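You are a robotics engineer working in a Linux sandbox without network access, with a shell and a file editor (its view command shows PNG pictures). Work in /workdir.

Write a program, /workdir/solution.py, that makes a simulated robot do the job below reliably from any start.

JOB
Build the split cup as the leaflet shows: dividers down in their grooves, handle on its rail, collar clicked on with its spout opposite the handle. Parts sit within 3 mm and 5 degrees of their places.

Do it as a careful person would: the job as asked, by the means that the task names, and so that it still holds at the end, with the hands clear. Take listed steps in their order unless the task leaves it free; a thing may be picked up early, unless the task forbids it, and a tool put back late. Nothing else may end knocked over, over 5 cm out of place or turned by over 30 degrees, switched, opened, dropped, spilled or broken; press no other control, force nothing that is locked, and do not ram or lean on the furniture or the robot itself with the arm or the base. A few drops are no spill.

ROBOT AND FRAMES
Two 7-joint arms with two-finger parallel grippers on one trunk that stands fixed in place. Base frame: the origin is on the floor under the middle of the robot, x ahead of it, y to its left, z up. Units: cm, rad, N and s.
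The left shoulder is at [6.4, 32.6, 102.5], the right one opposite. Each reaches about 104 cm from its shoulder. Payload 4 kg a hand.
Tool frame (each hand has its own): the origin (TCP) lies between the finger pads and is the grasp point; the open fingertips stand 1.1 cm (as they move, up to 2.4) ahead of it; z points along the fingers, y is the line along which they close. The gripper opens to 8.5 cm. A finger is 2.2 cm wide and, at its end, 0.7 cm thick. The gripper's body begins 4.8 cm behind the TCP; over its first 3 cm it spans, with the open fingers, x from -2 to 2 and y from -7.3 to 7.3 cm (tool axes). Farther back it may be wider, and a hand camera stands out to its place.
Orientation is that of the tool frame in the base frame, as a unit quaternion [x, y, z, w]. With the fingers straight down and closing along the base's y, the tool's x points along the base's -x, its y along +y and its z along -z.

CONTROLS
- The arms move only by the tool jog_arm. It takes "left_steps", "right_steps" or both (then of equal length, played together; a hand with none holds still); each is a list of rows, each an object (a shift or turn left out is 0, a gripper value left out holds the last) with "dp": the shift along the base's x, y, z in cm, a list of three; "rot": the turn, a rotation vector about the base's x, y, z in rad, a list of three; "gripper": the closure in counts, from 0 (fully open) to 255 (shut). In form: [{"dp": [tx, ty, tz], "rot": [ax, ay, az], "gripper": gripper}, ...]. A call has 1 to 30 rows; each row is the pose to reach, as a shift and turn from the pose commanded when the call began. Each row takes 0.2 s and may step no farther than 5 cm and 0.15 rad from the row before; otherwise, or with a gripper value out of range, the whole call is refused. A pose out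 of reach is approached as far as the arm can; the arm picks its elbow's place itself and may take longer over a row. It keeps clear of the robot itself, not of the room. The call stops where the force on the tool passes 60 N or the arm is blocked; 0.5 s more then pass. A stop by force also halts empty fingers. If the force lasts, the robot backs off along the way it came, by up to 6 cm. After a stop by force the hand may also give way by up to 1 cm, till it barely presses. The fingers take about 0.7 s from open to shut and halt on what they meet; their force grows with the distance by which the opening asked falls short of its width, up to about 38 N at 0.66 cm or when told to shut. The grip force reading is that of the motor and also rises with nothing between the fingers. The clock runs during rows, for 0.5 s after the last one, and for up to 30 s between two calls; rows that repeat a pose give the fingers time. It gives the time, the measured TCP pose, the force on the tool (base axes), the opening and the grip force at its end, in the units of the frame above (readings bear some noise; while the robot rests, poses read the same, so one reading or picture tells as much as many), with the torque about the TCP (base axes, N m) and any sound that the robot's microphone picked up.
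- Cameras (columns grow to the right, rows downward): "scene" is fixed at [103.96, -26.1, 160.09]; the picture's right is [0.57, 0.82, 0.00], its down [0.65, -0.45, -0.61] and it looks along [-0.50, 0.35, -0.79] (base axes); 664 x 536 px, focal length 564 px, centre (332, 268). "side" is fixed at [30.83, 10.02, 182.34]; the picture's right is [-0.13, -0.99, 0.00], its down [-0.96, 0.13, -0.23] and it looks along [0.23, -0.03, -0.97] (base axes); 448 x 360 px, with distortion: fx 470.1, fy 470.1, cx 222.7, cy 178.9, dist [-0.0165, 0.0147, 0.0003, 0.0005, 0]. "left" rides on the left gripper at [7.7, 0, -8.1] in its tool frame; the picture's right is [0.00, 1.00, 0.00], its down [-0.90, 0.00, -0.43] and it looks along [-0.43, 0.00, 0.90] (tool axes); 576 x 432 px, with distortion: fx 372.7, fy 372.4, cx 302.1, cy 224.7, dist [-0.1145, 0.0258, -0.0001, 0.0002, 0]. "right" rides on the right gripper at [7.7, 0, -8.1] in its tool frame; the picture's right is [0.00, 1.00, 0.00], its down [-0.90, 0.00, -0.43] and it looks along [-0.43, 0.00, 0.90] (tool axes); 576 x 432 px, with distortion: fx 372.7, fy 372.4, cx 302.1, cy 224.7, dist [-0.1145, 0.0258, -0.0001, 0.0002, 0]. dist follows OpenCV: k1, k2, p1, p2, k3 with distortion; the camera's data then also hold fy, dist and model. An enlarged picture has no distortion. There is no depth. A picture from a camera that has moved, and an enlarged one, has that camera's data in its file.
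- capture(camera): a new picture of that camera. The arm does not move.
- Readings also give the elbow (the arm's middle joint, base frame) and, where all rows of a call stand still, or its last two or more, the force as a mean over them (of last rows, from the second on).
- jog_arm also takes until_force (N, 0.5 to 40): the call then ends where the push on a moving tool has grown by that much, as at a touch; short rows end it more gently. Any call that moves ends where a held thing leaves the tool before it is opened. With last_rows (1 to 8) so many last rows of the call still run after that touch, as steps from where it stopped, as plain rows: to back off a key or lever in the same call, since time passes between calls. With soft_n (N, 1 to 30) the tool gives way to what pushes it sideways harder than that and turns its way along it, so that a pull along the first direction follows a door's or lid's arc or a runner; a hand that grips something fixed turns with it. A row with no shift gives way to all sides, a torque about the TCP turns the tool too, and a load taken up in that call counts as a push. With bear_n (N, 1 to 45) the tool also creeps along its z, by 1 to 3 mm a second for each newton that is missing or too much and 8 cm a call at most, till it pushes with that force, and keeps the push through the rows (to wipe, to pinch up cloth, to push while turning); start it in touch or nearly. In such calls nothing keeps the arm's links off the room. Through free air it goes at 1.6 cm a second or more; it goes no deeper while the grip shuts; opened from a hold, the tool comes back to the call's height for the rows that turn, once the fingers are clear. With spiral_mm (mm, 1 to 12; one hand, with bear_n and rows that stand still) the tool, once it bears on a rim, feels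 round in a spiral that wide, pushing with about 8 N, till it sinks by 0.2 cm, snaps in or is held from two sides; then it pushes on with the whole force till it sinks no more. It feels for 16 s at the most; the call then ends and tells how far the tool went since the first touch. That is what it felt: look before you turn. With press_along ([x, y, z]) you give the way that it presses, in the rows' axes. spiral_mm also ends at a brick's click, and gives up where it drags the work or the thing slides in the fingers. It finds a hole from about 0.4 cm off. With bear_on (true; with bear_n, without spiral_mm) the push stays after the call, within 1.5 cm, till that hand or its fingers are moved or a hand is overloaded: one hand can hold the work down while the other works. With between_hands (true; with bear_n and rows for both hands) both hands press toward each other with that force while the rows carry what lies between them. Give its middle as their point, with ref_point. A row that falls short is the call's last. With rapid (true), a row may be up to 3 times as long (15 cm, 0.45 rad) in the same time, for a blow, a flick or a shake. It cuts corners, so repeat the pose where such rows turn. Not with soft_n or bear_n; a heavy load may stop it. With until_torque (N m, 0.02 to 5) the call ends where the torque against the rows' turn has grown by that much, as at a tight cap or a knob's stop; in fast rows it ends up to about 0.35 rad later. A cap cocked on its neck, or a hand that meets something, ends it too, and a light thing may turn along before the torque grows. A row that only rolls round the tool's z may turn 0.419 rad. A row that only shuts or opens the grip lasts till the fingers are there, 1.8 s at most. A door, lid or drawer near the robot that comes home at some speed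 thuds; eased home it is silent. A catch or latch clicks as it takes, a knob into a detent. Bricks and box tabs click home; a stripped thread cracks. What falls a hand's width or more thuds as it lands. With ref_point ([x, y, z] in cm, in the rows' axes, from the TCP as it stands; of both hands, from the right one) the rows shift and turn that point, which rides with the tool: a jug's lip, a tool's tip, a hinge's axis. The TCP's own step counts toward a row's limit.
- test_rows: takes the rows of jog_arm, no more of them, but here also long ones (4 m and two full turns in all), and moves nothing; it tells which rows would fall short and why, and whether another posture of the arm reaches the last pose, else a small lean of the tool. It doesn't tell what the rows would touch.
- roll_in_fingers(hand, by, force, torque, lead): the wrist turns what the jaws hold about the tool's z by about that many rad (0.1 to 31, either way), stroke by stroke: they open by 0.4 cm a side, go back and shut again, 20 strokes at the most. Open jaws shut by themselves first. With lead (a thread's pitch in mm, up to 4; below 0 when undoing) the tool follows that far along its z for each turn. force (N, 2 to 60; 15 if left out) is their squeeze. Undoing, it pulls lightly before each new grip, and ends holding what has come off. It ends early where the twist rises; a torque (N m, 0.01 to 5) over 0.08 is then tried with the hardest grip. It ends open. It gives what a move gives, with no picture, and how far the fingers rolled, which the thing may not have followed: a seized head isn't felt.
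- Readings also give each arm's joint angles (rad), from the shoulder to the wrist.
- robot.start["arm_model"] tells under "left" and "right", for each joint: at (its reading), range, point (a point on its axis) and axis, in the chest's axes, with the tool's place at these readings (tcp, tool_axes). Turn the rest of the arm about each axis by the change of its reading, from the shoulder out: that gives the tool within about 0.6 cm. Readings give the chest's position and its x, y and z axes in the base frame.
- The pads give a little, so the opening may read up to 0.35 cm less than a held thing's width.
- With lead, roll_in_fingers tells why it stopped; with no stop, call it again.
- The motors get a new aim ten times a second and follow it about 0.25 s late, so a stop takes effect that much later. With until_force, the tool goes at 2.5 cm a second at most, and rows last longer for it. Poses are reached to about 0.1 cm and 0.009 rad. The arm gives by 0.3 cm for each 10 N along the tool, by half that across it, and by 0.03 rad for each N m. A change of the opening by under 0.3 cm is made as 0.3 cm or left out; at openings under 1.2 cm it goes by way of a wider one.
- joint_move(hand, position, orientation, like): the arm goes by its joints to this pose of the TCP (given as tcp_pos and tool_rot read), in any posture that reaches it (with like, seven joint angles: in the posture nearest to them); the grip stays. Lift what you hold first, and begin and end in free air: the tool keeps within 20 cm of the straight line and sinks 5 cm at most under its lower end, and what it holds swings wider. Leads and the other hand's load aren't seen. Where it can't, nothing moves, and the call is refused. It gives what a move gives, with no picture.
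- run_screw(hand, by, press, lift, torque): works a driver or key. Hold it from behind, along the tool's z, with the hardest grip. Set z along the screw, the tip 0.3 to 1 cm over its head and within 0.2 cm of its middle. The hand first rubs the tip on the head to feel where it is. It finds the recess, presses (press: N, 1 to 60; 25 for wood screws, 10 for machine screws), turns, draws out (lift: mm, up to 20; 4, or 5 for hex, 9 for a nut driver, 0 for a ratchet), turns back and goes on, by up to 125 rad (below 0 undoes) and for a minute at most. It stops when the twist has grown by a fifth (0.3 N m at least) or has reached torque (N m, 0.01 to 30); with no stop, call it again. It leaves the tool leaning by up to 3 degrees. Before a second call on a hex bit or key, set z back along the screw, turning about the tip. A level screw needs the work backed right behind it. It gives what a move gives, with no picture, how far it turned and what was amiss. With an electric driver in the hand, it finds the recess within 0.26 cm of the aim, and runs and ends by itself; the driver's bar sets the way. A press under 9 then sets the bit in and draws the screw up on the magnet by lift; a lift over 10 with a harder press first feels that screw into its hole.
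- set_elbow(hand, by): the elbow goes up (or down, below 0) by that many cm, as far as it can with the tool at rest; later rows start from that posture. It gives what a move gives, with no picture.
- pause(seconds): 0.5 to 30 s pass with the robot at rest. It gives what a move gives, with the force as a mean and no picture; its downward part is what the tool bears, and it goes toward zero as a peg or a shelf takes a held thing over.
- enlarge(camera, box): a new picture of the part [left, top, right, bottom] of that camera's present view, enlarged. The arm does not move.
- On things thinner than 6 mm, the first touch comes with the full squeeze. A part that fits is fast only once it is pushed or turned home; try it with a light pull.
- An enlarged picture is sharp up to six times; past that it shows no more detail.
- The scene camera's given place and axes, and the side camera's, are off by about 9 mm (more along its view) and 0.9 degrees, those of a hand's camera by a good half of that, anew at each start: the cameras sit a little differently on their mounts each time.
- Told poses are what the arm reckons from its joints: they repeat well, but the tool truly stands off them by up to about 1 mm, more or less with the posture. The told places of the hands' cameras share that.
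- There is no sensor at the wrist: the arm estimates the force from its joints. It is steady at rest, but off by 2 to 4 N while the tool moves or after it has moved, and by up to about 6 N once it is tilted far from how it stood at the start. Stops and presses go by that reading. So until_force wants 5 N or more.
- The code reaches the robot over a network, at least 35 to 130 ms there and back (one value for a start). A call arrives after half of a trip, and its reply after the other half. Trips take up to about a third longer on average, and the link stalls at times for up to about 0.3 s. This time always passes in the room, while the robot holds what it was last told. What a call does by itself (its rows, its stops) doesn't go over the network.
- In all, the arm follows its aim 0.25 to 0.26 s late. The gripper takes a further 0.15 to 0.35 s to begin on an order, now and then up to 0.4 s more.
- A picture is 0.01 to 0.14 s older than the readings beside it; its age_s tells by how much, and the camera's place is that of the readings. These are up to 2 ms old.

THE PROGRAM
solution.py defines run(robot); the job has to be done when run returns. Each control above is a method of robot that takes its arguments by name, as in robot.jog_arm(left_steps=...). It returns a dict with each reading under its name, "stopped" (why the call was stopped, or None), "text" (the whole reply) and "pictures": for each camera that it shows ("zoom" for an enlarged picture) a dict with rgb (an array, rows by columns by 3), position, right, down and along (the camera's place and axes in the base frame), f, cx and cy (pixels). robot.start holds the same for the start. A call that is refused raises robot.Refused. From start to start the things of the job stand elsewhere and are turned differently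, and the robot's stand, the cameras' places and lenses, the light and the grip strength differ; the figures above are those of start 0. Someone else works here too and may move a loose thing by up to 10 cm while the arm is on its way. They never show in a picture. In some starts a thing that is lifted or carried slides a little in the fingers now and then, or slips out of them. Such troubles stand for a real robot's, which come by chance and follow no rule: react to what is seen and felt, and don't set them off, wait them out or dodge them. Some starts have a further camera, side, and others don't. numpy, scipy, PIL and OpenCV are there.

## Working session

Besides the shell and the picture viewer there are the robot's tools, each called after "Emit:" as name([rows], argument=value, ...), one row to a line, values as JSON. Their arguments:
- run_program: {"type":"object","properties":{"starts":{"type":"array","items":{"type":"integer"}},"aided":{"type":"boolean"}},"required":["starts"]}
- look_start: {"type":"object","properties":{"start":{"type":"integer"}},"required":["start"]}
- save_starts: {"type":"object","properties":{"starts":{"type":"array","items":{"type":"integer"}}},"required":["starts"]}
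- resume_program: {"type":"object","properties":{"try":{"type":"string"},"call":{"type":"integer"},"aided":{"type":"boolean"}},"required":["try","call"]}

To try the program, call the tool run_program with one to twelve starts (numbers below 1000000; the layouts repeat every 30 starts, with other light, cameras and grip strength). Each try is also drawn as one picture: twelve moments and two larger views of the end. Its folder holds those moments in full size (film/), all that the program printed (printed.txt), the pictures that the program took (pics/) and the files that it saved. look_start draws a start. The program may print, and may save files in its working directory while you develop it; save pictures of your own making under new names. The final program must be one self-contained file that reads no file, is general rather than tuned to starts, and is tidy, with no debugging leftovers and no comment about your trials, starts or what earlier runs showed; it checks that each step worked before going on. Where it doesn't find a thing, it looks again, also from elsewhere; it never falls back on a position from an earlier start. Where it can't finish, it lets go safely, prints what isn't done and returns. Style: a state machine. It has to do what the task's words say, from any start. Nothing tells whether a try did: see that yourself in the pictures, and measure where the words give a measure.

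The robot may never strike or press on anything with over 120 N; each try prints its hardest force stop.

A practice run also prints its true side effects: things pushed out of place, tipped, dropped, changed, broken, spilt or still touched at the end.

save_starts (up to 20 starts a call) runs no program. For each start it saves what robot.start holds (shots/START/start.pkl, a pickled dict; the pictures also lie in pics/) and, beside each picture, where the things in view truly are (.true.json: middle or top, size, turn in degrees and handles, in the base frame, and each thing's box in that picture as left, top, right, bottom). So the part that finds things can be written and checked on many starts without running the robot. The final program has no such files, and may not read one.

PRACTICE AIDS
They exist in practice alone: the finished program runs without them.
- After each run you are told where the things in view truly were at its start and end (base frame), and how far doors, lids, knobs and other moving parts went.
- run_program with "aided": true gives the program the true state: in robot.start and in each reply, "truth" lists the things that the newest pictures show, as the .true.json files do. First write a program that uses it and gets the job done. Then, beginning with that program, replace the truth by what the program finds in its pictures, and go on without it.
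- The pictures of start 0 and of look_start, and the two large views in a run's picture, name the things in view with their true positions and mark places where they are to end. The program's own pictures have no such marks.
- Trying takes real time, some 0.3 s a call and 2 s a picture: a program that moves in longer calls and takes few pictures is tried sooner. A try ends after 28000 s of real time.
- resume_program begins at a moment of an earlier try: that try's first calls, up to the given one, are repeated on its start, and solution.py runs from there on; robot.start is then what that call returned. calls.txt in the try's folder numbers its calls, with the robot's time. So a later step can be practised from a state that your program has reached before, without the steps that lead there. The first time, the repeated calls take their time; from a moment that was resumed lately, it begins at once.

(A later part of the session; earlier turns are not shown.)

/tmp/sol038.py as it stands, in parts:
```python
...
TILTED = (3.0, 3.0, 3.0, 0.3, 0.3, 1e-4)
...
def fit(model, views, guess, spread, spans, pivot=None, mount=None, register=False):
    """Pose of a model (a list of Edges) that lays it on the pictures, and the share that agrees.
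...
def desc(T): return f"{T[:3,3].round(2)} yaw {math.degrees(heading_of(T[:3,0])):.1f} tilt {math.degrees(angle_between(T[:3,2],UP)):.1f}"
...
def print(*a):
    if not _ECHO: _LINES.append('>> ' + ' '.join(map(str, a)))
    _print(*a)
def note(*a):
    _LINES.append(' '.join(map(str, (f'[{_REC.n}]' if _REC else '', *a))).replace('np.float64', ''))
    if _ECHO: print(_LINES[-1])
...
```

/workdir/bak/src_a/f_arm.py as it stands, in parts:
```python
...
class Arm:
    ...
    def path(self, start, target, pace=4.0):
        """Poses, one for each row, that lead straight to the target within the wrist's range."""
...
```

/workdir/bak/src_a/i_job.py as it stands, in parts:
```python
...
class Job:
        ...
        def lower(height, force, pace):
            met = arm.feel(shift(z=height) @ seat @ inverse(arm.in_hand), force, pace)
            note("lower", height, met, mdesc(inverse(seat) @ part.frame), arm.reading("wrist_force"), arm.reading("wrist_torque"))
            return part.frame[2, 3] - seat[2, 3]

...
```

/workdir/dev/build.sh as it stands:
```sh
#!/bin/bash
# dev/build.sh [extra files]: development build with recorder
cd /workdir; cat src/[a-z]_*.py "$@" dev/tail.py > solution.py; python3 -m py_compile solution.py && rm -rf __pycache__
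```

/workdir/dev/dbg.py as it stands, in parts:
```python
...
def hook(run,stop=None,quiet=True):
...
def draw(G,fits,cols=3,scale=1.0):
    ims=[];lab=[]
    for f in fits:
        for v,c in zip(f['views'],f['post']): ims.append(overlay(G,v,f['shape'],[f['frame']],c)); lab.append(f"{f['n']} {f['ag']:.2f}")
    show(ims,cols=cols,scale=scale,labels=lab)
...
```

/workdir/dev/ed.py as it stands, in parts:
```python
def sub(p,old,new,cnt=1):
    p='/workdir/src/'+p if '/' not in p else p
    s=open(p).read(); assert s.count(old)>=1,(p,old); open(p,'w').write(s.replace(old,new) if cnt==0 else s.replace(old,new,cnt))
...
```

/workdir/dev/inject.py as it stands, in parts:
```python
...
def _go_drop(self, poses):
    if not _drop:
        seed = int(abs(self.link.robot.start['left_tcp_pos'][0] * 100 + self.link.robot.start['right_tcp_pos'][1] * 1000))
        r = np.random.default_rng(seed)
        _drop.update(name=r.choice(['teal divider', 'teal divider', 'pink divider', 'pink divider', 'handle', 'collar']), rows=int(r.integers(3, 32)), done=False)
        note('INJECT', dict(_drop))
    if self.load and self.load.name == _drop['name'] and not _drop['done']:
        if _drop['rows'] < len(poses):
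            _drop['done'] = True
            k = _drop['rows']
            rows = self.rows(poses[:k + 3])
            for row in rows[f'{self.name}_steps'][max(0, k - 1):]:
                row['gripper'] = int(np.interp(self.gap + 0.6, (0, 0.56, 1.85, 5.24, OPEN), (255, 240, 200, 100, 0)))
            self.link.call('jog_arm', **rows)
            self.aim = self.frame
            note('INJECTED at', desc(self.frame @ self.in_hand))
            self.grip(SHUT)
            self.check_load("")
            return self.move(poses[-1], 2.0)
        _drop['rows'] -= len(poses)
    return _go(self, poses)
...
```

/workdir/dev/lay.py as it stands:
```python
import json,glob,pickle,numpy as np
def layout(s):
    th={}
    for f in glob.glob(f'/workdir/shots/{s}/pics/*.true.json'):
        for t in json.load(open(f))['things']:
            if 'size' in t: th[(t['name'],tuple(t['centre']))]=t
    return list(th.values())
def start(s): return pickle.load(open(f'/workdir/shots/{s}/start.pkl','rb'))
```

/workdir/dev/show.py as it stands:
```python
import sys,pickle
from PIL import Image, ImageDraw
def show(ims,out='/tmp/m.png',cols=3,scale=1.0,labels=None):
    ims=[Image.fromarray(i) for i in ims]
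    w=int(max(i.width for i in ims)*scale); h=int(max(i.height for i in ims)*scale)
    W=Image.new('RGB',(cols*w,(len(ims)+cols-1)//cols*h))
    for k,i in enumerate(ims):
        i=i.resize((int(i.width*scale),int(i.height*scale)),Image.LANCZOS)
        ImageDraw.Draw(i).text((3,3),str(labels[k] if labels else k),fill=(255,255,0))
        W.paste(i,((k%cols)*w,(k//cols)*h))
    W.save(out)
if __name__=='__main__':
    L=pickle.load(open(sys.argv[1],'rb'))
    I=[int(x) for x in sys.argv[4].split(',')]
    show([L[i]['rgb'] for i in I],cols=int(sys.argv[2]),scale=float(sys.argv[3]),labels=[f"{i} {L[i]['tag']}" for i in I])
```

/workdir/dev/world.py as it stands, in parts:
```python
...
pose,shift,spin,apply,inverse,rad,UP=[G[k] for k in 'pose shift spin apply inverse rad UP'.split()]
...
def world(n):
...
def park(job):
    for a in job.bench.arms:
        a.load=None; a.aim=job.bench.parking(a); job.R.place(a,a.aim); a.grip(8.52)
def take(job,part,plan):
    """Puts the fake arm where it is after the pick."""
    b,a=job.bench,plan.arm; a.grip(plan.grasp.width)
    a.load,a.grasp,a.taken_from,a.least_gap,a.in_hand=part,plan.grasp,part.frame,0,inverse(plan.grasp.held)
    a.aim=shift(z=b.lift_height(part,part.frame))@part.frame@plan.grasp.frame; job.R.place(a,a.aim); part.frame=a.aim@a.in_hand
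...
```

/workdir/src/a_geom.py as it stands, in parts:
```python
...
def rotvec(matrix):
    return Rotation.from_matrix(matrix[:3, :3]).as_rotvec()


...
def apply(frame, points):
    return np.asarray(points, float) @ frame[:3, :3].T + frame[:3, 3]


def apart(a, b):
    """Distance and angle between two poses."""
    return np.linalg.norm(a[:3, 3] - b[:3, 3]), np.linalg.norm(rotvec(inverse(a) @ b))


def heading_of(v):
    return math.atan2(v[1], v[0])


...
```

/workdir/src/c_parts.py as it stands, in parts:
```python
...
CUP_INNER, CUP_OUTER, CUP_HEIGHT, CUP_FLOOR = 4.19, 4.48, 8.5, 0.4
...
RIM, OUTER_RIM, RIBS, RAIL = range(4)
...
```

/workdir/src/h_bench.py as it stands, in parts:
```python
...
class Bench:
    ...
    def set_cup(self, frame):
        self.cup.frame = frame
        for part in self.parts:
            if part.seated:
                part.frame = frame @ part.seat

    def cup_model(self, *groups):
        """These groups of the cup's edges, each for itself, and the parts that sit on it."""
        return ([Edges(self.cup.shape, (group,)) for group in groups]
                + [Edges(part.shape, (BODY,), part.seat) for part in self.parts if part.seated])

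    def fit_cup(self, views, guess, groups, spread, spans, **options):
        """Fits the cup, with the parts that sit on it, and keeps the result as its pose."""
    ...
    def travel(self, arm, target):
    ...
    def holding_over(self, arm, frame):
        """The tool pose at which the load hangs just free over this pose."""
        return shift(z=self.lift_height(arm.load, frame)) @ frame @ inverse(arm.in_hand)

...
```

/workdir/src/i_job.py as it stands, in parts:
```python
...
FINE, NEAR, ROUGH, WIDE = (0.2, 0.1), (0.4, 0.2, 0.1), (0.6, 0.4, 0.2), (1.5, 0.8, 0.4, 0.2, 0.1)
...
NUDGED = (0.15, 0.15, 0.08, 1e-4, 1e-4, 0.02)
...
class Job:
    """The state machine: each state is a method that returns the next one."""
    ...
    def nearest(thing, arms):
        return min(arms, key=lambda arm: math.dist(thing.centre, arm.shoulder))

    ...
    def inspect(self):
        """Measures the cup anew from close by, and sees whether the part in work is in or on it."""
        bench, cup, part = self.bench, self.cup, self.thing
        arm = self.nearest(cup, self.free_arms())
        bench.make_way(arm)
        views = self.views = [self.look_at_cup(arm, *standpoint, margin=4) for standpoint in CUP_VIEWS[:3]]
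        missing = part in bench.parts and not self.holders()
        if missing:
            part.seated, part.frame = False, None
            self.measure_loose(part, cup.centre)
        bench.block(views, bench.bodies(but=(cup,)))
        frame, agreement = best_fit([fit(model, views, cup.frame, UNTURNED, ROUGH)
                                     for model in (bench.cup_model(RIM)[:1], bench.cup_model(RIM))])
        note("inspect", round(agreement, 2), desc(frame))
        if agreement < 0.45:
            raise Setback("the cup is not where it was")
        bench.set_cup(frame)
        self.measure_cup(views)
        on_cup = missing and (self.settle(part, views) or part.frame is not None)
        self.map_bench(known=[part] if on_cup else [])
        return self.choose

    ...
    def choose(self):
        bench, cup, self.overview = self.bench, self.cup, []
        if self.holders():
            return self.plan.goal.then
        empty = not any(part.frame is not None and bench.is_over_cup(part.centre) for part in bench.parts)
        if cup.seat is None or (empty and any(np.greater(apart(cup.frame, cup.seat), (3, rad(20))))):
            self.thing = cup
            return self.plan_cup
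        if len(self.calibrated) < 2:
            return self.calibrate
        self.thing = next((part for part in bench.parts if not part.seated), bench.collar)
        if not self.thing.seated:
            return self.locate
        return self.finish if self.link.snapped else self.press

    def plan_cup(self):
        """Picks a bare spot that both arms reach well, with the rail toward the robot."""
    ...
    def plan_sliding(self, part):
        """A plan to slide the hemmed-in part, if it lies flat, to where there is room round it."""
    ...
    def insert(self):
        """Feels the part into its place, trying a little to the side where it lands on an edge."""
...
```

```bash
cd /workdir && grep "^\[\(36[0-9]\|37[0-9]\|38[0-3]\|46[0-9]\)\] \(cup\|held\)" runs/042_start55/notes.txt | cut -c1-200; cat src/d_fit.py; cat dev/replay.py dev/dbg.py
```

```text
[369] cup 0.88 t [ 0.05  0.02 -0.02] r [ 0.   -0.   -0.08] <off [ 0.02 -0.1   0.11] 0.3 true tilt 0>
[369] held 0.92 moved t [0.02 0.04 0.08] r [ 0.22  0.43 -0.55] to seat t [-0.01  0.05  8.18] r [ 0.3   0.37 -0.6 ] <off [ 0.09 -0.06  0.06] -0.3 true tilt 180> [(0.92), (0.91), (0.62)]
[373] cup 0.76 t [-0.08  0.02  0.02] r [0.   0.   0.36] <off [ 0.08 -0.04  0.15] 0.6 true tilt 0>
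[373] held 0.9 moved t [-0.04  0.02  0.07] r [-0.13 -0.15 -0.03] to seat t [ 0.36 -0.06  5.7 ] r [-0.18 -0.1  -0.41] <off [ 0.08 -0.01  0.13] -0.8 true tilt 180> [(0.9), (0.9), (0.62)]
[376] cup 0.48 t [ 0.23 -0.01  0.  ] r [ 0.  0. -0.] <off [-0.01 -0.25  0.13] 0.6 true tilt 0>
[376] held 0.88 moved t [-0.08 -0.02 -0.03] r [0.06 0.13 0.1 ] to seat t [-0.32  0.01  5.68] r [-0.13  0.03  0.19] <off [0.11 0.08 0.1 ] -0.2 true tilt 180> [(0.88), (0.88), (0.63)]
[379] cup 0.78 t [-0.22  0.01  0.02] r [ 0.    0.   -0.06] <off [ 0.08 -0.05  0.15] 0.6 true tilt 0>
[379] held 0.9 moved t [0.08 0.02 0.01] r [-0.06 -0.16 -0.1 ] to seat t [0.34 0.02 5.67] r [-0.13 -0.04  0.06] <off [0.05 0.07 0.1 ] -0.4 true tilt 180> [(0.9), (0.9), (0.62)]
[382] cup 0.45 t [ 0.26 -0.01 -0.02] r [0.   0.   0.06] <off [-0.02 -0.28  0.11] 0.6 true tilt 0>
[382] held 0.91 moved t [-0.02 -0.02 -0.03] r [0.06 0.08 0.03] to seat t [-0.27  0.03  5.68] r [-0.13 -0.05  0.12] <off [0.09 0.09 0.07] -0.2 true tilt 180> [(0.91), (0.91), (0.61)]
[460] cup 0.88 t [ 0.03 -0.01 -0.01] r [0.   0.   0.48] <off [-0.01 -0.07  0.12] 0.8 true tilt 0>
[460] held 0.92 moved t [0.   0.06 0.13] r [ 0.09  0.6  -0.6 ] to seat t [-0.08  0.14  8.27] r [ 0.35  0.82 -1.15] <off [0.09 0.06 0.05] -0.3 true tilt 179> [(0.92), (0.9), (0.59)]
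[464] cup 0.84 t [ 0.02  0.   -0.04] r [ 0.    0.   -0.07] <off [-0.02 -0.1   0.09] 0.8 true tilt 0>
[464] held 0.94 moved t [ 0.01  0.01 -0.03] r [ 0.1  -0.07  0.11] to seat t [0.24 0.11 5.55] r [ 0.33  0.05 -0.04] <off [ 0.07 -0.03  0.02] -0.3 true tilt 180> [(0.94), (0.94), (0.61)]
[467] cup 0.83 t [ 0.01 -0.   -0.01] r [ 0.    0.   -0.01] <off [-0.02 -0.1   0.12] 0.7 true tilt 0>
[467] held 0.95 moved t [ 0.03 -0.    0.04] r [ 0.05  0.15 -0.03] to seat t [-0.04  0.12  5.59] r [ 0.4   0.04 -0.06] <off [ 0.08  0.03 -0.  ] -0.3 true tilt 180> [(0.95), (0.95), (0.56)]
# ---------------------------------------------------------------- pictures and model fitting

class View:
    """An undistorted picture with its camera's told pose and the bodies that may hide things."""

    def __init__(self, picture, mount, blockers=()):
        axes = np.stack([picture["right"], picture["down"], picture["along"]], 1)
        self.told = pose(picture["position"], rotvec(axes))
        self.rgb = np.asarray(picture["rgb"], np.float32)
        self.f = picture["f"]
        self.centre = np.array([picture["cx"], picture["cy"]]) - 0.5
        self.mount = mount
        self.play = np.zeros(6)
        self.looseness = 1.0
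        self.blockers = list(blockers)
        self.layers = {}

    @property
    def camera(self):
        return self.told @ self.mount.error @ pose(self.play[:3], self.play[3:])

    def pixels(self, local):
        return self.centre + self.f * local[..., :2] / np.maximum(local[..., 2:], 0.1)

    def project(self, points):
        return self.pixels(apply(inverse(self.camera), points))

    def ray(self, pixel):
        return unit(self.camera[:3, :3] @ np.r_[(pixel - self.centre) / self.f, 1.0])

    def inside(self, pixels, margin=3):
        size = np.array(self.rgb.shape[1::-1])
        return ((pixels > margin) & (pixels < size - 1 - margin)).all(-1)

    def layer(self, channel, blur):
        key = (tuple(channel), blur)
        if key not in self.layers:
            self.layers[key] = cv2.GaussianBlur(self.rgb @ channel, (0, 0), blur)
        return self.layers[key]

    def unblocked(self, points, owner):
        return in_sight(self.camera[:3, 3], points, [b for b in self.blockers if b[0] is not owner])


def in_sight(eye, points, bodies):
    """Whether each point is clear of all (shape, frame) bodies as seen from the eye."""
    clear = np.ones(len(points), bool)
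    for shape, frame in bodies:
        back = inverse(frame)
        clear &= ~shape.crossed(apply(back, eye), apply(back, points), 0.995)
    return clear


class Mount:
    """How a camera truly sits relative to its told pose, and how it sees white."""

    def __init__(self):
        self.error = np.eye(4)
        self.white = None


def lookup(image, pixels):
    pixels = pixels.astype(np.float32)
    return cv2.remap(image, pixels[..., 0], pixels[..., 1], cv2.INTER_LINEAR,
                     borderMode=cv2.BORDER_REPLICATE)


class Edges(NamedTuple):
    """The edges of a shape, or some groups of them, and the shape's place in a model."""

    shape: Shape
    groups: tuple = None
    place: np.ndarray = np.eye(4)


def visible_edges(edges, frame, view):
    """Edge samples in sight: their points (model frame), picture normals and whether signed.

    A signed normal points to the darker side, or on an outline away from the thing.
    """
    shape, groups, frame = edges.shape, edges.groups, frame @ edges.place
    local = inverse(view.camera) @ frame
    eye = inverse(local)[:3, 3]
    index = np.arange(len(shape.points))
    if groups is not None:
        index = index[np.isin(shape.groups, groups)]
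    points, tangents, radii = shape.points[index], shape.tangents[index], shape.radii[index]
    reach = np.linalg.norm(points - eye, axis=1)
    across = np.cross((points - eye) / reach[:, None], tangents)
    openness = np.linalg.norm(across, axis=1)
    across /= np.maximum(openness, 1e-6)[:, None]
    keep = (openness > 0.15) & view.inside(view.pixels(apply(local, points)))
    if shape.outline_only:
        plus = shape.crossed(eye, points + across * 0.015, 9)
        keep &= plus != shape.crossed(eye, points - across * 0.015, 9)
        across[plus] *= -1
        points = points + across * radii[:, None]
        keep &= ~shape.crossed(eye, points + across * 0.15, 9)
        signed = np.ones(len(points), bool)
    else:
        side = (across * shape.dark_sides[index]).sum(1)
        across[side < 0] *= -1
        signed = side != 0
        keep &= ~(shape.crossed(eye, points + across * 0.03, 1 - 0.15 / reach)
                  & shape.crossed(eye, points - across * 0.03, 1 - 0.15 / reach))
    keep &= view.unblocked(apply(frame, points), shape)
    points, tangents, across = points[keep], tangents[keep], across[keep]
    here = view.pixels(apply(local, points))
    along = view.pixels(apply(local, points + 0.01 * tangents)) - here
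    normals = along[:, ::-1] * [1, -1] / np.linalg.norm(along, axis=1, keepdims=True)
    outward = view.pixels(apply(local, points + 0.01 * across)) - here
    normals *= np.where((normals * outward).sum(1) < 0, -1, 1)[:, None]
    return apply(edges.place, points), normals, signed[keep]


def edge_profiles(shape, view, pixels, normals, signed, reach, blur):
    """Edge strength at whole-pixel steps from -reach to reach along each normal."""
    steps = np.arange(-reach - 1, reach + 2)[None, :, None]
    line = pixels[:, None] + normals[:, None] * steps
    along = (normals[:, ::-1] * [1, -1])[:, None] * max(1.5, blur)
    image = view.layer(shape.channel, blur)
    values = sum(lookup(image, line + k * along) for k in (-1, 0, 1)) / 3
    fall = (values[:, :-2] - values[:, 2:]) * blur
    return np.where(signed[:, None], np.maximum(fall, 0), np.abs(fall))


class Matches:
    """For each edge sample seen in a view, the strongest picture edges within `span` cm."""

    def __init__(self, edges, frame, view, span):
        self.view, shape = view, edges.shape
        self.points, self.normals, signed = visible_edges(edges, frame, view)
        self.scale = view.f / np.linalg.norm(frame[:3, 3] - view.camera[:3, 3])
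        if len(self.points) == 0:
            return
        reach = max(4, round(span * self.scale))
        pixels = view.project(apply(frame, self.points))
        blur = 1.0 if reach < 12 else 1.6
        strength = edge_profiles(shape, view, pixels, self.normals, signed, reach, blur)
        before, middle, after = strength[:, :-2], strength[:, 1:-1], strength[:, 2:]
        floor = 6.0 if shape.outline_only else 1.5
        peaks = np.where((middle >= before) & (middle > after) & (middle > floor), middle, 0)
        exact = np.arange(1 - reach, reach) + 0.5 * (before - after) / np.minimum(
            before - 2 * middle + after, -1e-6)
        best = np.argsort(-peaks, 1)[:, :3]
        peaks = np.take_along_axis(peaks, best, 1)
        self.targets = (pixels * self.normals).sum(1)[:, None] + np.take_along_axis(exact, best, 1)
        self.targets[peaks == 0] = 1e6
        self.trust = peaks / (peaks[:, :1] + floor)

    def misses(self, local, width):
        """Distance in pixels from each sample to its likeliest edge, and a weight for it."""
        miss = (self.view.pixels(local) * self.normals).sum(1)[:, None] - self.targets
        weight = self.trust / (1 + (miss / width) ** 2) ** 2
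        pick = weight.argmax(1)[:, None]
        return np.take_along_axis(miss, pick, 1)[:, 0], np.take_along_axis(weight, pick, 1)[:, 0]


FREE = (3.0, 3.0, 3.0, 0.5, 0.5, 0.5)
UPRIGHT = (3.0, 3.0, 3.0, 1e-4, 1e-4, 0.05)
UNTURNED = (3.0, 3.0, 3.0, 1e-4, 1e-4, 1e-4)
TILTED = (3.0, 3.0, 3.0, 0.3, 0.3, 1e-4)
FIXED = (0.01, 0.01, 0.01, 1e-4, 1e-4, 1e-4)
TOLD_SPREAD = (0.025, 0.025, 0.025, 5e-4, 5e-4, 5e-4)
MOUNT_SPREAD = (0.5, 0.5, 1.0, 0.008, 0.008, 0.008)
DAMPING = 2000.0


def fit(model, views, guess, spread, spans, pivot=None, mount=None, register=False):
    """Pose of a model (a list of Edges) that lays it on the pictures, and the share that agrees.

    `spread` is how far the pose may differ from the guess, along and about the axes of `pivot`
    (a frame in the model). Each picture's told pose has a little play, which `register` keeps.
    With `mount`, that camera's mounting error is fitted too.
    """
    pivot = np.eye(4) if pivot is None else pivot
    frame, agreement = guess @ pivot, 0.0
    for span in spans:
        slack = np.repeat([30 if mount and span > 0.3 else 1, 1], 3)
        told = [TOLD_SPREAD * slack * view.looseness for view in views]
        firmness = np.concatenate([spread, MOUNT_SPREAD] + told) ** -2.0
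        found = [Matches(edges, frame @ inverse(pivot), view, span) for view in views for edges in model]
        for narrowing in (0.7, 0.5, 0.35, 0.25, 0.25):
            drift = inverse(guess @ pivot) @ frame
            error = mount.error if mount else np.eye(4)
            state = np.concatenate([drift[:3, 3], rotvec(drift), error[:3, 3], rotvec(error)]
                                   + [view.play for view in views])
            matrix, slope = np.diag(firmness), firmness * state
            agreeing = seen = 0
            for match in [match for match in found if len(match.points)]:
                k, points = views.index(match.view), apply(inverse(pivot), match.points)
                to_camera = inverse(match.view.camera) @ frame
                local = apply(to_camera, points)
                miss, weight = match.misses(local, max(1.2, narrowing * span * match.scale))
                agreeing += (np.abs(miss) < max(1.3, 0.04 * match.scale)).sum()
                seen += len(miss)
                by_point = np.c_[match.normals, -(match.normals * local[:, :2]).sum(1) / local[:, 2]]
                by_point *= match.view.f / local[:, 2:]
                by_shift = by_point @ to_camera[:3, :3]
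                by_camera = -np.c_[by_point, np.cross(local, by_point)]
                rows = np.zeros((len(miss), len(state)))
                rows[:, :6] = np.c_[by_shift, np.cross(points, by_shift)]
                rows[:, 6:12] = by_camera * (match.view.mount is mount)
                rows[:, 12 + 6 * k:18 + 6 * k] = by_camera
                matrix += rows.T @ (rows * weight[:, None])
                slope += rows.T @ (miss * weight)
            matrix[range(3, 6), range(3, 6)] += DAMPING
            step = -np.linalg.solve(matrix, slope)
            frame = frame @ pose(step[:3], step[3:6])
            for view, change in zip(views, step[12:].reshape(-1, 6)):
                view.play = view.play + change
            if mount:
                mount.error = mount.error @ pose(step[6:9], step[9:12])
            agreement = agreeing / max(seen, 20 * len(views))
    for view in views:
        if register:
            view.told, view.looseness = view.camera @ inverse(view.mount.error), 0.3
        view.play = np.zeros(6)
    return frame @ inverse(pivot), agreement


def agreement_at(model, views, frame):
    return fit(model, views, frame, FIXED, (0.15,))[1]


def best_fit(fits):
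    return max(fits, key=lambda result: result[1])


def edge_score(edges, frame, views, blur):
    """Mean edge strength under those of the edges that are in sight at this pose."""
    values = [np.zeros(10)]
    for view in views:
        points, normals, signed = visible_edges(edges, frame, view)
        if len(points):
            pixels = view.project(apply(frame, points))
            strength = edge_profiles(edges.shape, view, pixels, normals, signed, 0, blur)
            values.append(np.sqrt(strength[:, 0]))
    return np.concatenate(values).mean()


def best_turn(model, frame, views, blur=2.0):
    """The pose, turned about its own z, at which the model's edges show most strongly."""
    return max((frame @ spin(z=turn) for turn in np.arange(0, 2 * math.pi, rad(1.5))),
               key=lambda turned: sum(edge_score(edges, turned, views, blur) for edges in model))


"""Replays a recorded try against the present sources (as long as the calls stay the same)."""
import os,pickle,glob,sys,numpy as np
from PIL import Image
class Refused(Exception): pass
class End(BaseException): pass
class Replay:
    replay=True; Refused=Refused
    def __init__(s,run,stop=None):
        run=sorted(glob.glob(f'/workdir/runs/{run}*'),key=len)[0]
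        s.start,s.log=pickle.load(open(run+'/rec.pkl','rb')); s.i=0; s.stop=stop
        n=sum(len(r['pictures']) for _,_,r in s.log if isinstance(r,dict))
        s.files=sorted(glob.glob(run+'/pics/*.png'),key=lambda f:int(f.split('/')[-1].split('_')[0]))[-n:] if n else []; k=0
        for _,_,r in s.log:
            if isinstance(r,dict):
                for p in r['pictures'].values(): p['file']=s.files[k]; k+=1
    def picture(s,n):
        p=list(s.log[n-1][2]['pictures'].values())[0]; return {**p,'rgb':np.array(Image.open(p['file']).convert('RGB'))}
    def readings(s,n):
        return next((r for _,_,r in s.log[:n][::-1] if isinstance(r,dict) and 't' in r),s.start)
    def __getattr__(s,name):
        def f(**kw):
            if s.i>=len(s.log) or s.i==s.stop: raise End('end')
            if s.log[s.i][0]!=name and os.environ.get('LOOSE'):
                if name=='jog_arm': return {**s.readings(s.i),'pictures':{}}
                if name=='test_rows': return {'text':'every row is in reach','pictures':{}}
                j=s.i
                while j<len(s.log)-1 and s.log[j][0]!=name: j+=1
                if j-s.i<=2: s.i=j
            n,k,r=s.log[s.i]; s.i+=1
            if n!=name: raise End(f'diverged at call {s.i}: {name} for {n}')
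            if isinstance(r,str): raise Refused(r)
            return {**r,'pictures':{c:s.picture(s.i) for c in r['pictures']}}
        return f
def load(*extra):
    G={}
    for f in sorted(glob.glob(os.environ.get('SRC','/workdir/src')+'/[a-z]_*.py'))+list(extra)+['/workdir/dev/tail.py']: exec(compile(open(f).read(),f,'exec'),G)
    return G
if __name__=='__main__':
    G=load(*sys.argv[3:])
    try: G['run'](Replay(sys.argv[1],int(sys.argv[2]) if len(sys.argv)>2 else None))
    except End as e: print(e)
"""python3 dev/dbg.py RUN CALL: replays up to CALL, and hooks fit() to keep its arguments."""
import sys; sys.path.insert(0,'/workdir/dev')
from replay import *
from show import show
import cv2,io,contextlib,copy
def hook(run,stop=None,quiet=True):
    G=load(); fits=[]; f0=G['fit']
    def fit(shape,views,guess,*a,**k):
        pre=[(v.told.copy(),v.mount.error.copy()) for v in views]
        r=f0(shape,views,guess,*a,**k)
        fits.append(dict(n=G['_REC'].n,shape=shape,views=list(views),guess=guess,a=a,k=k,frame=r[0],ag=r[1],pre=pre,post=[v.camera.copy() for v in views])); return r
    G['fit']=fit; R=Replay(run,stop); J=G['Job']; i0=J.__init__
    def init(s,robot): i0(s,robot); G['job']=s
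    J.__init__=init
    buf=io.StringIO()
    try:
        with contextlib.redirect_stdout(buf) if quiet else contextlib.nullcontext(): G['run'](R)
    except End as e: print(e)
    G['fit']=f0; G['out']=buf.getvalue()
    return G,fits
def overlay(G,view,shape,frames,cam=None,groups=None):
    im=view.rgb.astype(np.uint8).copy(); told=view.told
    if cam is not None: view.told=cam@np.linalg.inv(view.mount.error)
    for frame,col in zip(frames,((0,255,0),(255,0,0),(0,0,255))):
      for e in shape:
        p,n,i=G['visible_edges'](e,frame,view)
        for q in view.project(G['apply'](frame,p)): cv2.circle(im,(int(round(q[0]*16)),int(round(q[1]*16))),20,col,-1,cv2.LINE_AA,4)
    view.told=told
    return im
def draw(G,fits,cols=3,scale=1.0):
    ims=[];lab=[]
    for f in fits:
        for v,c in zip(f['views'],f['post']): ims.append(overlay(G,v,f['shape'],[f['frame']],c)); lab.append(f"{f['n']} {f['ag']:.2f}")
    show(ims,cols=cols,scale=scale,labels=lab)
if __name__=='__main__':
    ns=[int(x) for x in sys.argv[2].split(',')]
    G,fits=hook(sys.argv[1],max(ns))
    draw(G,[[f for f in fits if f['n']==n][-1] for n in ns],cols=int(sys.argv[3]) if len(sys.argv)>3 else 3,scale=float(sys.argv[4]) if len(sys.argv)>4 else 1.0)
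```

```bash
cd /workdir && cat > /tmp/d.py <<'E'
import sys; sys.path.insert(0,'/workdir/dev')
from dbg import *
G,fits=hook('042_start55',377)
F=[f for f in fits if f['n'] in(369,373,376)]
for f in F: print(f['n'],len(f['shape']),f['a'][:2],round(f['ag'],2),G['desc'](f['frame']))
draw(G,[[f for f in F if f['n']==n and f['k'].get('register')][0] for n in(373,376)],cols=2,scale=1.0)
E
time SRC=/workdir/bak/src_l python3 /tmp/d.py
```

```text
end
369 5 ((0.5, 0.5, 0.08, 0.0001, 0.0001, 0.0001), (0.9, 0.5)) 0.84 [61.01 14.69 76.09] yaw -111.6 tilt 0.0
369 7 ((0.15, 0.15, 0.08, 0.0001, 0.0001, 0.02), (0.25, 0.15)) 0.87 [61.   14.75 76.06] yaw -111.3 tilt 0.0
369 7 ((0.15, 0.15, 0.08, 0.0001, 0.0001, 0.02), (0.25, 0.15)) 0.88 [61.03 14.73 76.07] yaw -111.7 tilt 0.0
369 7 ((0.15, 0.15, 0.08, 0.0001, 0.0001, 0.02), (0.15, 0.1)) 0.88 [61.04 14.73 76.06] yaw -111.7 tilt 0.0
369 1 ((0.6, 0.05, 0.6, 0.015, 0.2, 0.015), (0.2, 0.1)) 0.92 [59.22 10.03 85.67] yaw -112.3 tilt 0.5
369 1 ((0.6, 0.05, 0.6, 0.015, 0.2, 0.015), (0.4, 0.2, 0.1)) 0.91 [59.22 10.03 85.67] yaw -112.3 tilt 0.5
369 1 ((0.6, 0.05, 0.6, 0.015, 0.2, 0.015), (0.4, 0.2, 0.1)) 0.62 [59.23 10.04 85.1 ] yaw -112.5 tilt 0.5
373 5 ((0.5, 0.5, 0.08, 0.0001, 0.0001, 0.0001), (0.9, 0.5)) 0.8 [60.99 14.67 76.11] yaw -111.7 tilt 0.0
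373 7 ((0.15, 0.15, 0.08, 0.0001, 0.0001, 0.02), (0.25, 0.15)) 0.76 [61.06 14.76 76.1 ] yaw -111.6 tilt 0.0
373 7 ((0.15, 0.15, 0.08, 0.0001, 0.0001, 0.02), (0.25, 0.15)) 0.76 [61.04 14.74 76.12] yaw -111.6 tilt 0.0
373 7 ((0.15, 0.15, 0.08, 0.0001, 0.0001, 0.02), (0.15, 0.1)) 0.76 [61.09 14.79 76.1 ] yaw -111.4 tilt 0.0
373 1 ((0.6, 0.05, 0.6, 0.015, 0.2, 0.015), (0.2, 0.1)) 0.9 [59.06  9.77 83.23] yaw -111.8 tilt 0.2
373 1 ((0.6, 0.05, 0.6, 0.015, 0.2, 0.015), (0.4, 0.2, 0.1)) 0.9 [59.06  9.77 83.23] yaw -111.8 tilt 0.2
373 1 ((0.6, 0.05, 0.6, 0.015, 0.2, 0.015), (0.4, 0.2, 0.1)) 0.62 [59.07  9.78 82.53] yaw -112.0 tilt 0.2
376 5 ((0.5, 0.5, 0.08, 0.0001, 0.0001, 0.0001), (0.9, 0.5)) 0.81 [61.02 14.72 76.1 ] yaw -111.4 tilt 0.0
376 7 ((0.15, 0.15, 0.08, 0.0001, 0.0001, 0.02), (0.25, 0.15)) 0.8 [61.03 14.65 76.03] yaw -111.4 tilt 0.0
376 7 ((0.15, 0.15, 0.08, 0.0001, 0.0001, 0.02), (0.25, 0.15)) 0.83 [61.03 14.64 76.05] yaw -111.4 tilt 0.0
376 7 ((0.15, 0.15, 0.08, 0.0001, 0.0001, 0.02), (0.15, 0.1)) 0.48 [61.   14.59 76.08] yaw -111.4 tilt 0.0
376 1 ((0.6, 0.05, 0.6, 0.015, 0.2, 0.015), (0.2, 0.1)) 0.88 [59.29 10.17 83.2 ] yaw -111.2 tilt 0.1
376 1 ((0.6, 0.05, 0.6, 0.015, 0.2, 0.015), (0.4, 0.2, 0.1)) 0.88 [59.29 10.17 83.2 ] yaw -111.2 tilt 0.1
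376 1 ((0.6, 0.05, 0.6, 0.015, 0.2, 0.015), (0.4, 0.2, 0.1)) 0.63 [59.3  10.17 82.48] yaw -111.4 tilt 0.2
real	1m7.218s
user	1m14.344s
sys	0m0.475s
```

View /tmp/m.png

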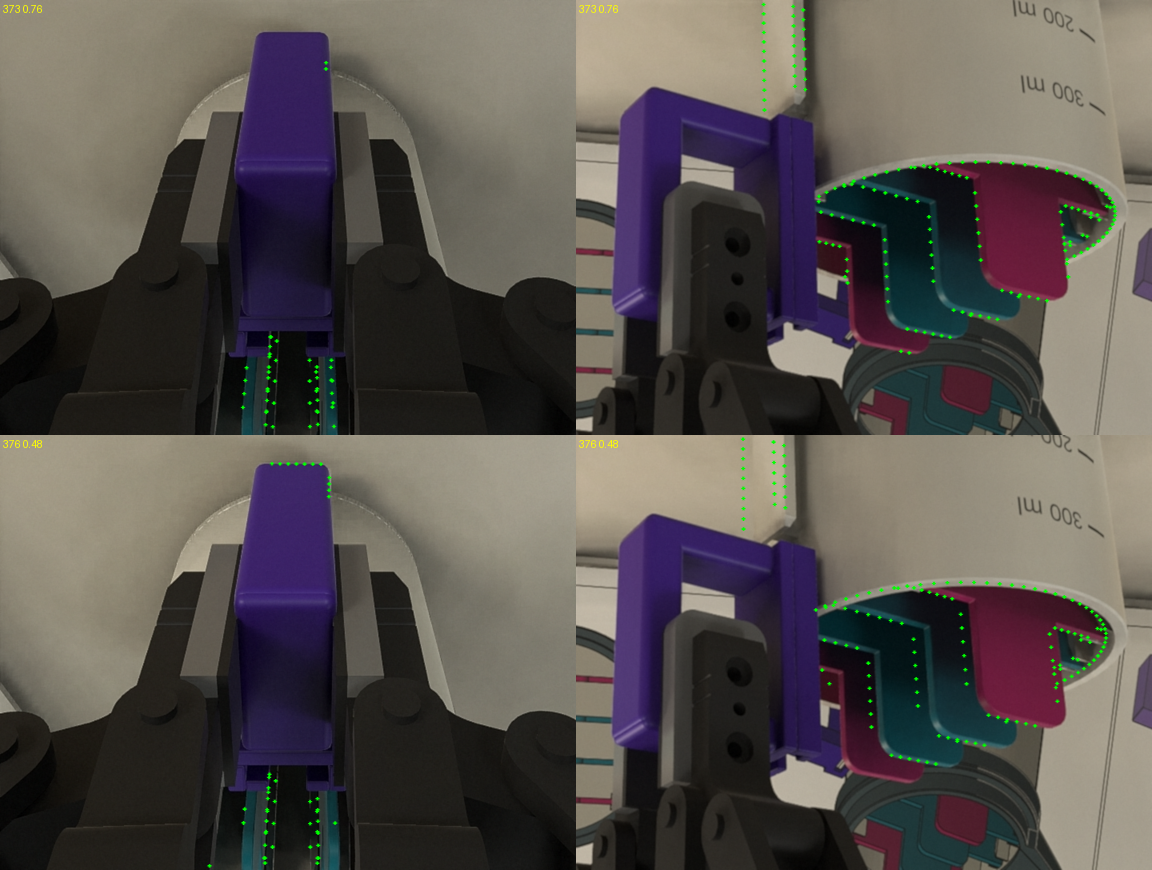

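```bash
cd /workdir && cat dev/ed.py && cat > /tmp/e.py <<'E'
import sys; sys.path.insert(0,'/workdir/dev')
from ed import sub
sub('i_job','''bench.fit_cup(views, guess, groups, NUDGED, (0.15, 0.1), register=True)''','''bench.fit_cup(views, guess, groups, NUDGED, (0.25, 0.15, 0.1), register=True)''')
sub('i_job','''            return pose(rim - UP * CUP_HEIGHT, (0, 0, 0) if last_seen is None else rotvec(last_seen))''',
'''            heading = 0 if last_seen is None else heading_of(last_seen[:3, 0])
            return pose(rim - UP * CUP_HEIGHT, UP * heading)''')
sub('h_bench','''        routes, way = [[lower, upper]], lower[:3, 3] - upper[:3, 3]
''','''        routes = [[lower, shift(z=over) @ lower, shift(z=over) @ upper, upper] for over in (0, 1, 2)]
        way = lower[:3, 3] - upper[:3, 3]
''')
E
python3 /tmp/e.py; cat > dev/cuproute.py <<'E'
from world import *
import world as Wd
np.set_printoptions(suppress=True,precision=1,linewidth=170)
rng=np.random.default_rng(1); H=[]
for n in range(30):
    job=world(n); b=job.bench; cup=[t for t in layout(n) if 'white split' in t['name']][0]; out=f'{n:2d}'
    for yaw in (cup['yaw'],*rng.uniform(-180,180,3)):
        park(job); b.set_cup(pose([*cup['centre'][:2],76],UP*rad(yaw))); job.calibrated=[job.nearest(job.cup,b.arms)]; job.thing=job.cup
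        try:
            job.plan_cup(); pl=job.plan; take(job,job.cup,pl); a=pl.arm; job.R.rows=[a.aim]
            b.travel(a,b.holding_over(a,pl.goal.frame)); F=[f@a.in_hand for f in job.R.rows]
            h=max(f[2,3] for f in F)-76; H.append(h)
            out+=f" | n{len(F):3d} h{h:4.1f} tilt{max(math.degrees(math.acos(min(1,f[2,2]))) for f in F):3.0f} x{min(f[0,3] for f in F)-b.edge:5.1f}"
        except G['Setback'] as e: out+=' | '+str(e)[:25]
    print(out,flush=True)
print(np.mean(H),np.mean(np.array(H)>4))
E
cd dev && python3 cuproute.py
```

```text
def sub(p,old,new,cnt=1):
    p='/workdir/src/'+p if '/' not in p else p
    s=open(p).read(); assert s.count(old)>=1,(p,old); open(p,'w').write(s.replace(old,new) if cnt==0 else s.replace(old,new,cnt))
def between(p,a,b,new):
    p='/workdir/src/'+p if '/' not in p else p
    s=open(p).read(); i=s.index(a); j=s.index(b,i) if b else len(s); open(p,'w').write(s[:i]+new+s[j:])
 0 | n  5 h 1.5 tilt  0 x 10.0 | n 18 h 1.5 tilt  0 x  9.9 | n 13 h 1.5 tilt  0 x 10.0 | n  5 h 1.5 tilt  0 x 10.0
 1 | n 23 h 1.5 tilt  0 x  7.9 | n 13 h 1.5 tilt  0 x  9.0 | n  8 h 1.5 tilt  0 x  9.0 | n 13 h 1.5 tilt  0 x  9.0
 2 | n  5 h 1.5 tilt  0 x 11.0 | n 19 h 1.5 tilt  0 x 11.0 | n 13 h 1.5 tilt  0 x 11.0 | n 19 h 1.5 tilt  0 x 10.8
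 3 | n 15 h 1.6 tilt  4 x  9.9 | n  9 h 1.5 tilt  1 x 10.0 | n 28 h 1.8 tilt  9 x  9.3 | n 27 h 1.5 tilt  0 x 10.0
 4 | n 13 h 1.5 tilt  0 x 10.0 | n  9 h 1.5 tilt  0 x 10.0 | n 20 h 1.5 tilt  0 x 10.0 | n  7 h 1.5 tilt  0 x 10.0
 5 | n  8 h 1.5 tilt  0 x  8.0 | n 23 h 4.5 tilt  4 x  8.0 | n 11 h 1.5 tilt  0 x  8.0 | n 19 h 4.5 tilt  3 x  8.0
 6 | n  5 h 1.5 tilt  0 x 11.0 | n  4 h 1.5 tilt  0 x 11.0 | n  5 h 1.5 tilt  0 x 11.0 | n 22 h 1.5 tilt  0 x 11.0
 7 | n 31 h 4.5 tilt  7 x 10.0 | n  6 h 1.5 tilt  0 x 10.0 | n 22 h 1.5 tilt  0 x 10.0 | n 17 h 1.5 tilt  2 x 10.0
 8 | n 17 h 1.5 tilt  0 x  9.6 | n 12 h 1.5 tilt  0 x 10.0 | n 24 h 1.5 tilt  0 x 10.0 | n 19 h 1.5 tilt  0 x  9.4
 9 | n  5 h 1.5 tilt  0 x 10.0 | n  6 h 1.5 tilt  0 x 10.0 | n  4 h 1.5 tilt  0 x 10.0 | n 12 h 1.5 tilt  0 x 10.0
10 | n 10 h 1.5 tilt  0 x 11.0 | n 18 h 1.5 tilt  0 x 10.8 | n  5 h 1.5 tilt  0 x 11.0 | n 23 h 1.5 tilt  0 x 10.3
11 | n 33 h 7.9 tilt 13 x 10.1 | n 27 h 1.5 tilt  0 x 10.4 | n 26 h 1.5 tilt  0 x 11.0 | n 21 h 1.5 tilt  0 x 11.0
12 | n 15 h 1.6 tilt  4 x 10.0 | n  8 h 1.5 tilt  1 x 10.0 | n 28 h 4.5 tilt  6 x 10.0 | n 22 h 1.5 tilt  0 x 10.0
13 | n 10 h 1.5 tilt  0 x 11.0 | n  7 h 1.5 tilt  1 x 11.0 | n 34 h 4.5 tilt 13 x  8.4 | n 24 h 1.6 tilt  6 x 11.0
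14 | n  9 h 1.5 tilt  0 x 10.0 | n 21 h 1.5 tilt  0 x  9.4 | n  5 h 1.5 tilt  0 x 10.0 | n 18 h 1.5 tilt  0 x 10.0
15 | n 18 h 1.5 tilt  0 x 10.4 | n 17 h 1.5 tilt  0 x 10.5 | n 17 h 1.5 tilt  0 x 10.5 | n 22 h 1.5 tilt  0 x 11.0
16 | n 10 h 1.5 tilt  0 x 10.0 | n  4 h 1.5 tilt  0 x 10.0 | n 25 h 1.5 tilt  0 x  9.5 | n 32 h 1.5 tilt  0 x  8.3
17 | n 24 h 1.6 tilt  5 x 10.0 | n 29 h 1.7 tilt  8 x  9.8 | n  8 h 1.5 tilt  0 x 10.0 | n 29 h 1.7 tilt  7 x  9.9
18 | n 19 h 1.5 tilt  0 x 11.0 | n  3 h 1.5 tilt  0 x 11.0 | n  6 h 1.5 tilt  0 x 11.0 | n 22 h 1.5 tilt  0 x 11.0
19 | n  6 h 1.5 tilt  0 x  8.0 | n 17 h 1.5 tilt  0 x  8.0 | n 16 h 1.5 tilt  0 x  8.0 | n 16 h 1.5 tilt  0 x  8.0
20 | n 10 h 1.5 tilt  0 x 10.0 | n  6 h 1.5 tilt  0 x 10.0 | n 10 h 1.5 tilt  0 x 10.0 | n 31 h 1.5 tilt  0 x  8.2
21 | n  3 h 1.5 tilt  0 x  9.0 | n 34 h 2.0 tilt 13 x  8.3 | n 25 h 1.6 tilt  6 x  9.0 | n  6 h 1.5 tilt  1 x  9.0
22 | n 13 h 1.5 tilt  0 x  9.9 | n  4 h 1.5 tilt  0 x 10.0 | n 24 h 1.5 tilt  0 x  8.9 | n 26 h 1.5 tilt  0 x  9.9
23 | n  5 h 1.5 tilt  0 x 12.0 | n 12 h 1.5 tilt  0 x 12.0 | n  3 h 1.5 tilt  0 x 12.0 | n 16 h 1.5 tilt  0 x 11.3
24 | n  3 h 1.5 tilt  0 x 11.0 | n 15 h 1.5 tilt  0 x 10.9 | n 13 h 1.5 tilt  0 x 10.6 | n 21 h 1.5 tilt  0 x  9.6
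25 | n 22 h 1.5 tilt  0 x  9.3 | n  9 h 1.5 tilt  0 x 10.0 | n 25 h 1.5 tilt  0 x  9.1 | n 14 h 1.5 tilt  0 x 10.0
26 | n 21 h 1.5 tilt  0 x  9.0 | n 28 h 1.6 tilt  7 x  8.9 | n 25 h 1.6 tilt  5 x  9.0 | n 34 h 4.5 tilt 13 x  5.1
27 | n 10 h 1.5 tilt  0 x 10.0 | n  6 h 1.5 tilt  0 x 10.0 | n 21 h 1.5 tilt  0 x 10.0 | n  6 h 1.5 tilt  0 x 10.0
28 | n 11 h 1.5 tilt  0 x 10.0 | n 18 h 1.5 tilt  0 x 10.0 | n  7 h 1.5 tilt  0 x 10.0 | n 19 h 1.5 tilt  0 x 10.0
29 | n  6 h 1.5 tilt  1 x  9.0 | n  8 h 1.5 tilt  0 x  9.0 | n 16 h 4.5 tilt  2 x  9.0 | n  8 h 1.5 tilt  1 x  9.0
1.743436472815833 0.06666666666666667Traceback (most recent call last):
  File "/tmp/e.py", line 3, in <module>
    sub('i_job','''bench.fit_cup(views, guess, groups, NUDGED, (0.15, 0.1), register=True)''','''bench.fit_cup(views, guess, groups, NUDGED, (0.25, 0.15, 0.1), register=True)''')
    ~~~^^^^^^^^^^^^^^^^^^^^^^^^^^^^^^^^^^^^^^^^^^^^^^^^^^^^^^^^^^^^^^^^^^^^^^^^^^^^^^^^^^^^^^^^^^^^^^^^^^^^^^^^^^^^^^^^^^^^^^^^^^^^^^^^^^^^^^^^^^^^^^^^^^^^^^^^^^^^^^^^^^^^^^^^^^^
  File "/workdir/dev/ed.py", line 3, in sub
    s=open(p).read(); assert s.count(old)>=1,(p,old); open(p,'w').write(s.replace(old,new) if cnt==0 else s.replace(old,new,cnt))
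      ~~~~^^^
FileNotFoundError: [Errno 2] No such file or directory: '/workdir/src/i_job'
```

```bash
cd /workdir && sed -i "s/sub('i_job'/sub('i_job.py'/; s/sub('h_bench'/sub('h_bench.py'/" /tmp/e.py && python3 /tmp/e.py && cd dev && python3 cuproute.py | grep -v "^.. \(| n... h 1.5[^|]*\)\{4\}$"
```

```text
 3 | n 15 h 1.6 tilt  4 x  9.9 | n  9 h 1.5 tilt  1 x 10.0 | n 28 h 1.8 tilt  9 x  9.3 | n 27 h 1.5 tilt  0 x 10.0
 5 | n  8 h 1.5 tilt  0 x  8.0 | n 17 h 2.6 tilt  4 x  8.0 | n 11 h 1.5 tilt  0 x  8.0 | n 14 h 2.5 tilt  3 x  8.0
 7 | n 22 h 2.7 tilt  7 x 10.0 | n  6 h 1.5 tilt  0 x 10.0 | n 22 h 1.5 tilt  0 x 10.0 | n 17 h 1.5 tilt  2 x 10.0
11 | n 29 h 3.9 tilt 13 x 10.1 | n 27 h 1.5 tilt  0 x 10.4 | n 26 h 1.5 tilt  0 x 11.0 | n 21 h 1.5 tilt  0 x 11.0
12 | n 15 h 1.6 tilt  4 x 10.0 | n  8 h 1.5 tilt  1 x 10.0 | n 20 h 2.6 tilt  6 x 10.0 | n 22 h 1.5 tilt  0 x 10.0
13 | n 10 h 1.5 tilt  0 x 11.0 | n  7 h 1.5 tilt  1 x 11.0 | n 30 h 4.0 tilt 13 x 11.0 | n 24 h 1.6 tilt  6 x 11.0
17 | n 24 h 1.6 tilt  5 x 10.0 | n 29 h 1.7 tilt  8 x  9.8 | n  8 h 1.5 tilt  0 x 10.0 | n 29 h 1.7 tilt  7 x  9.9
21 | n  3 h 1.5 tilt  0 x  9.0 | n 34 h 2.0 tilt 13 x  8.3 | n 25 h 1.6 tilt  6 x  9.0 | n  6 h 1.5 tilt  1 x  9.0
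26 | n 21 h 1.5 tilt  0 x  9.0 | n 28 h 1.6 tilt  7 x  8.9 | n 25 h 1.6 tilt  5 x  9.0 | n 29 h 3.9 tilt 13 x  9.0
29 | n  6 h 1.5 tilt  1 x  9.0 | n  8 h 1.5 tilt  0 x  9.0 | n 13 h 2.5 tilt  2 x  9.0 | n  8 h 1.5 tilt  1 x  9.0
1.621923203100006 0.0
```

```bash
cd /workdir && cat > /tmp/e.py <<'E'
import sys; sys.path.insert(0,'/workdir/dev')
from ed import sub
sub('i_job.py','''        note("inspect", round(agreement, 2), desc(frame))
''','''        if agreement < 0.7 and part is cup:  # it may have come down on a board's edge
            frame, agreement = fit(bench.cup_model(RIM), views, frame, TILTED, WIDE)
        note("inspect", round(agreement, 2), desc(frame))
''')
sub('i_job.py','(3, rad(20))','(1.5, rad(20))')
E
python3 /tmp/e.py
sed "s/\['teal divider', 'teal divider', 'pink divider', 'pink divider', 'handle', 'collar'\]/['teal divider', 'pink divider']/; s/integers(3, 32)/integers(8, 24)/" dev/inject.py > /tmp/inject_div.py
cat > dev/forceslide.py <<'E'


# dev only: a divider that lies flat is slid once, needed or not
_plan_part = Job.plan_part
_slid = []
def _plan_slide(self, part):
    if not _slid and part.touches and abs(part.frame[2, 1]) > 0.95:
        can = self.bench.can_slide
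        self.bench.can_slide = lambda t, f: math.dist(apply(f, t.middle), t.centre) > 2.5 and apart(f, t.frame)[1] > 0.4 and can(t, f)
        plan = self.plan_sliding(part)
        self.bench.can_slide = can
        note('FORCED slide', bool(plan))
        if plan:
            _slid.append(1)
            return plan
    return _plan_part(self, part)
Job.plan_part = _plan_slide
E
dev/build.sh /tmp/inject_div.py dev/forceslide.py
```

```text
(no output)
```

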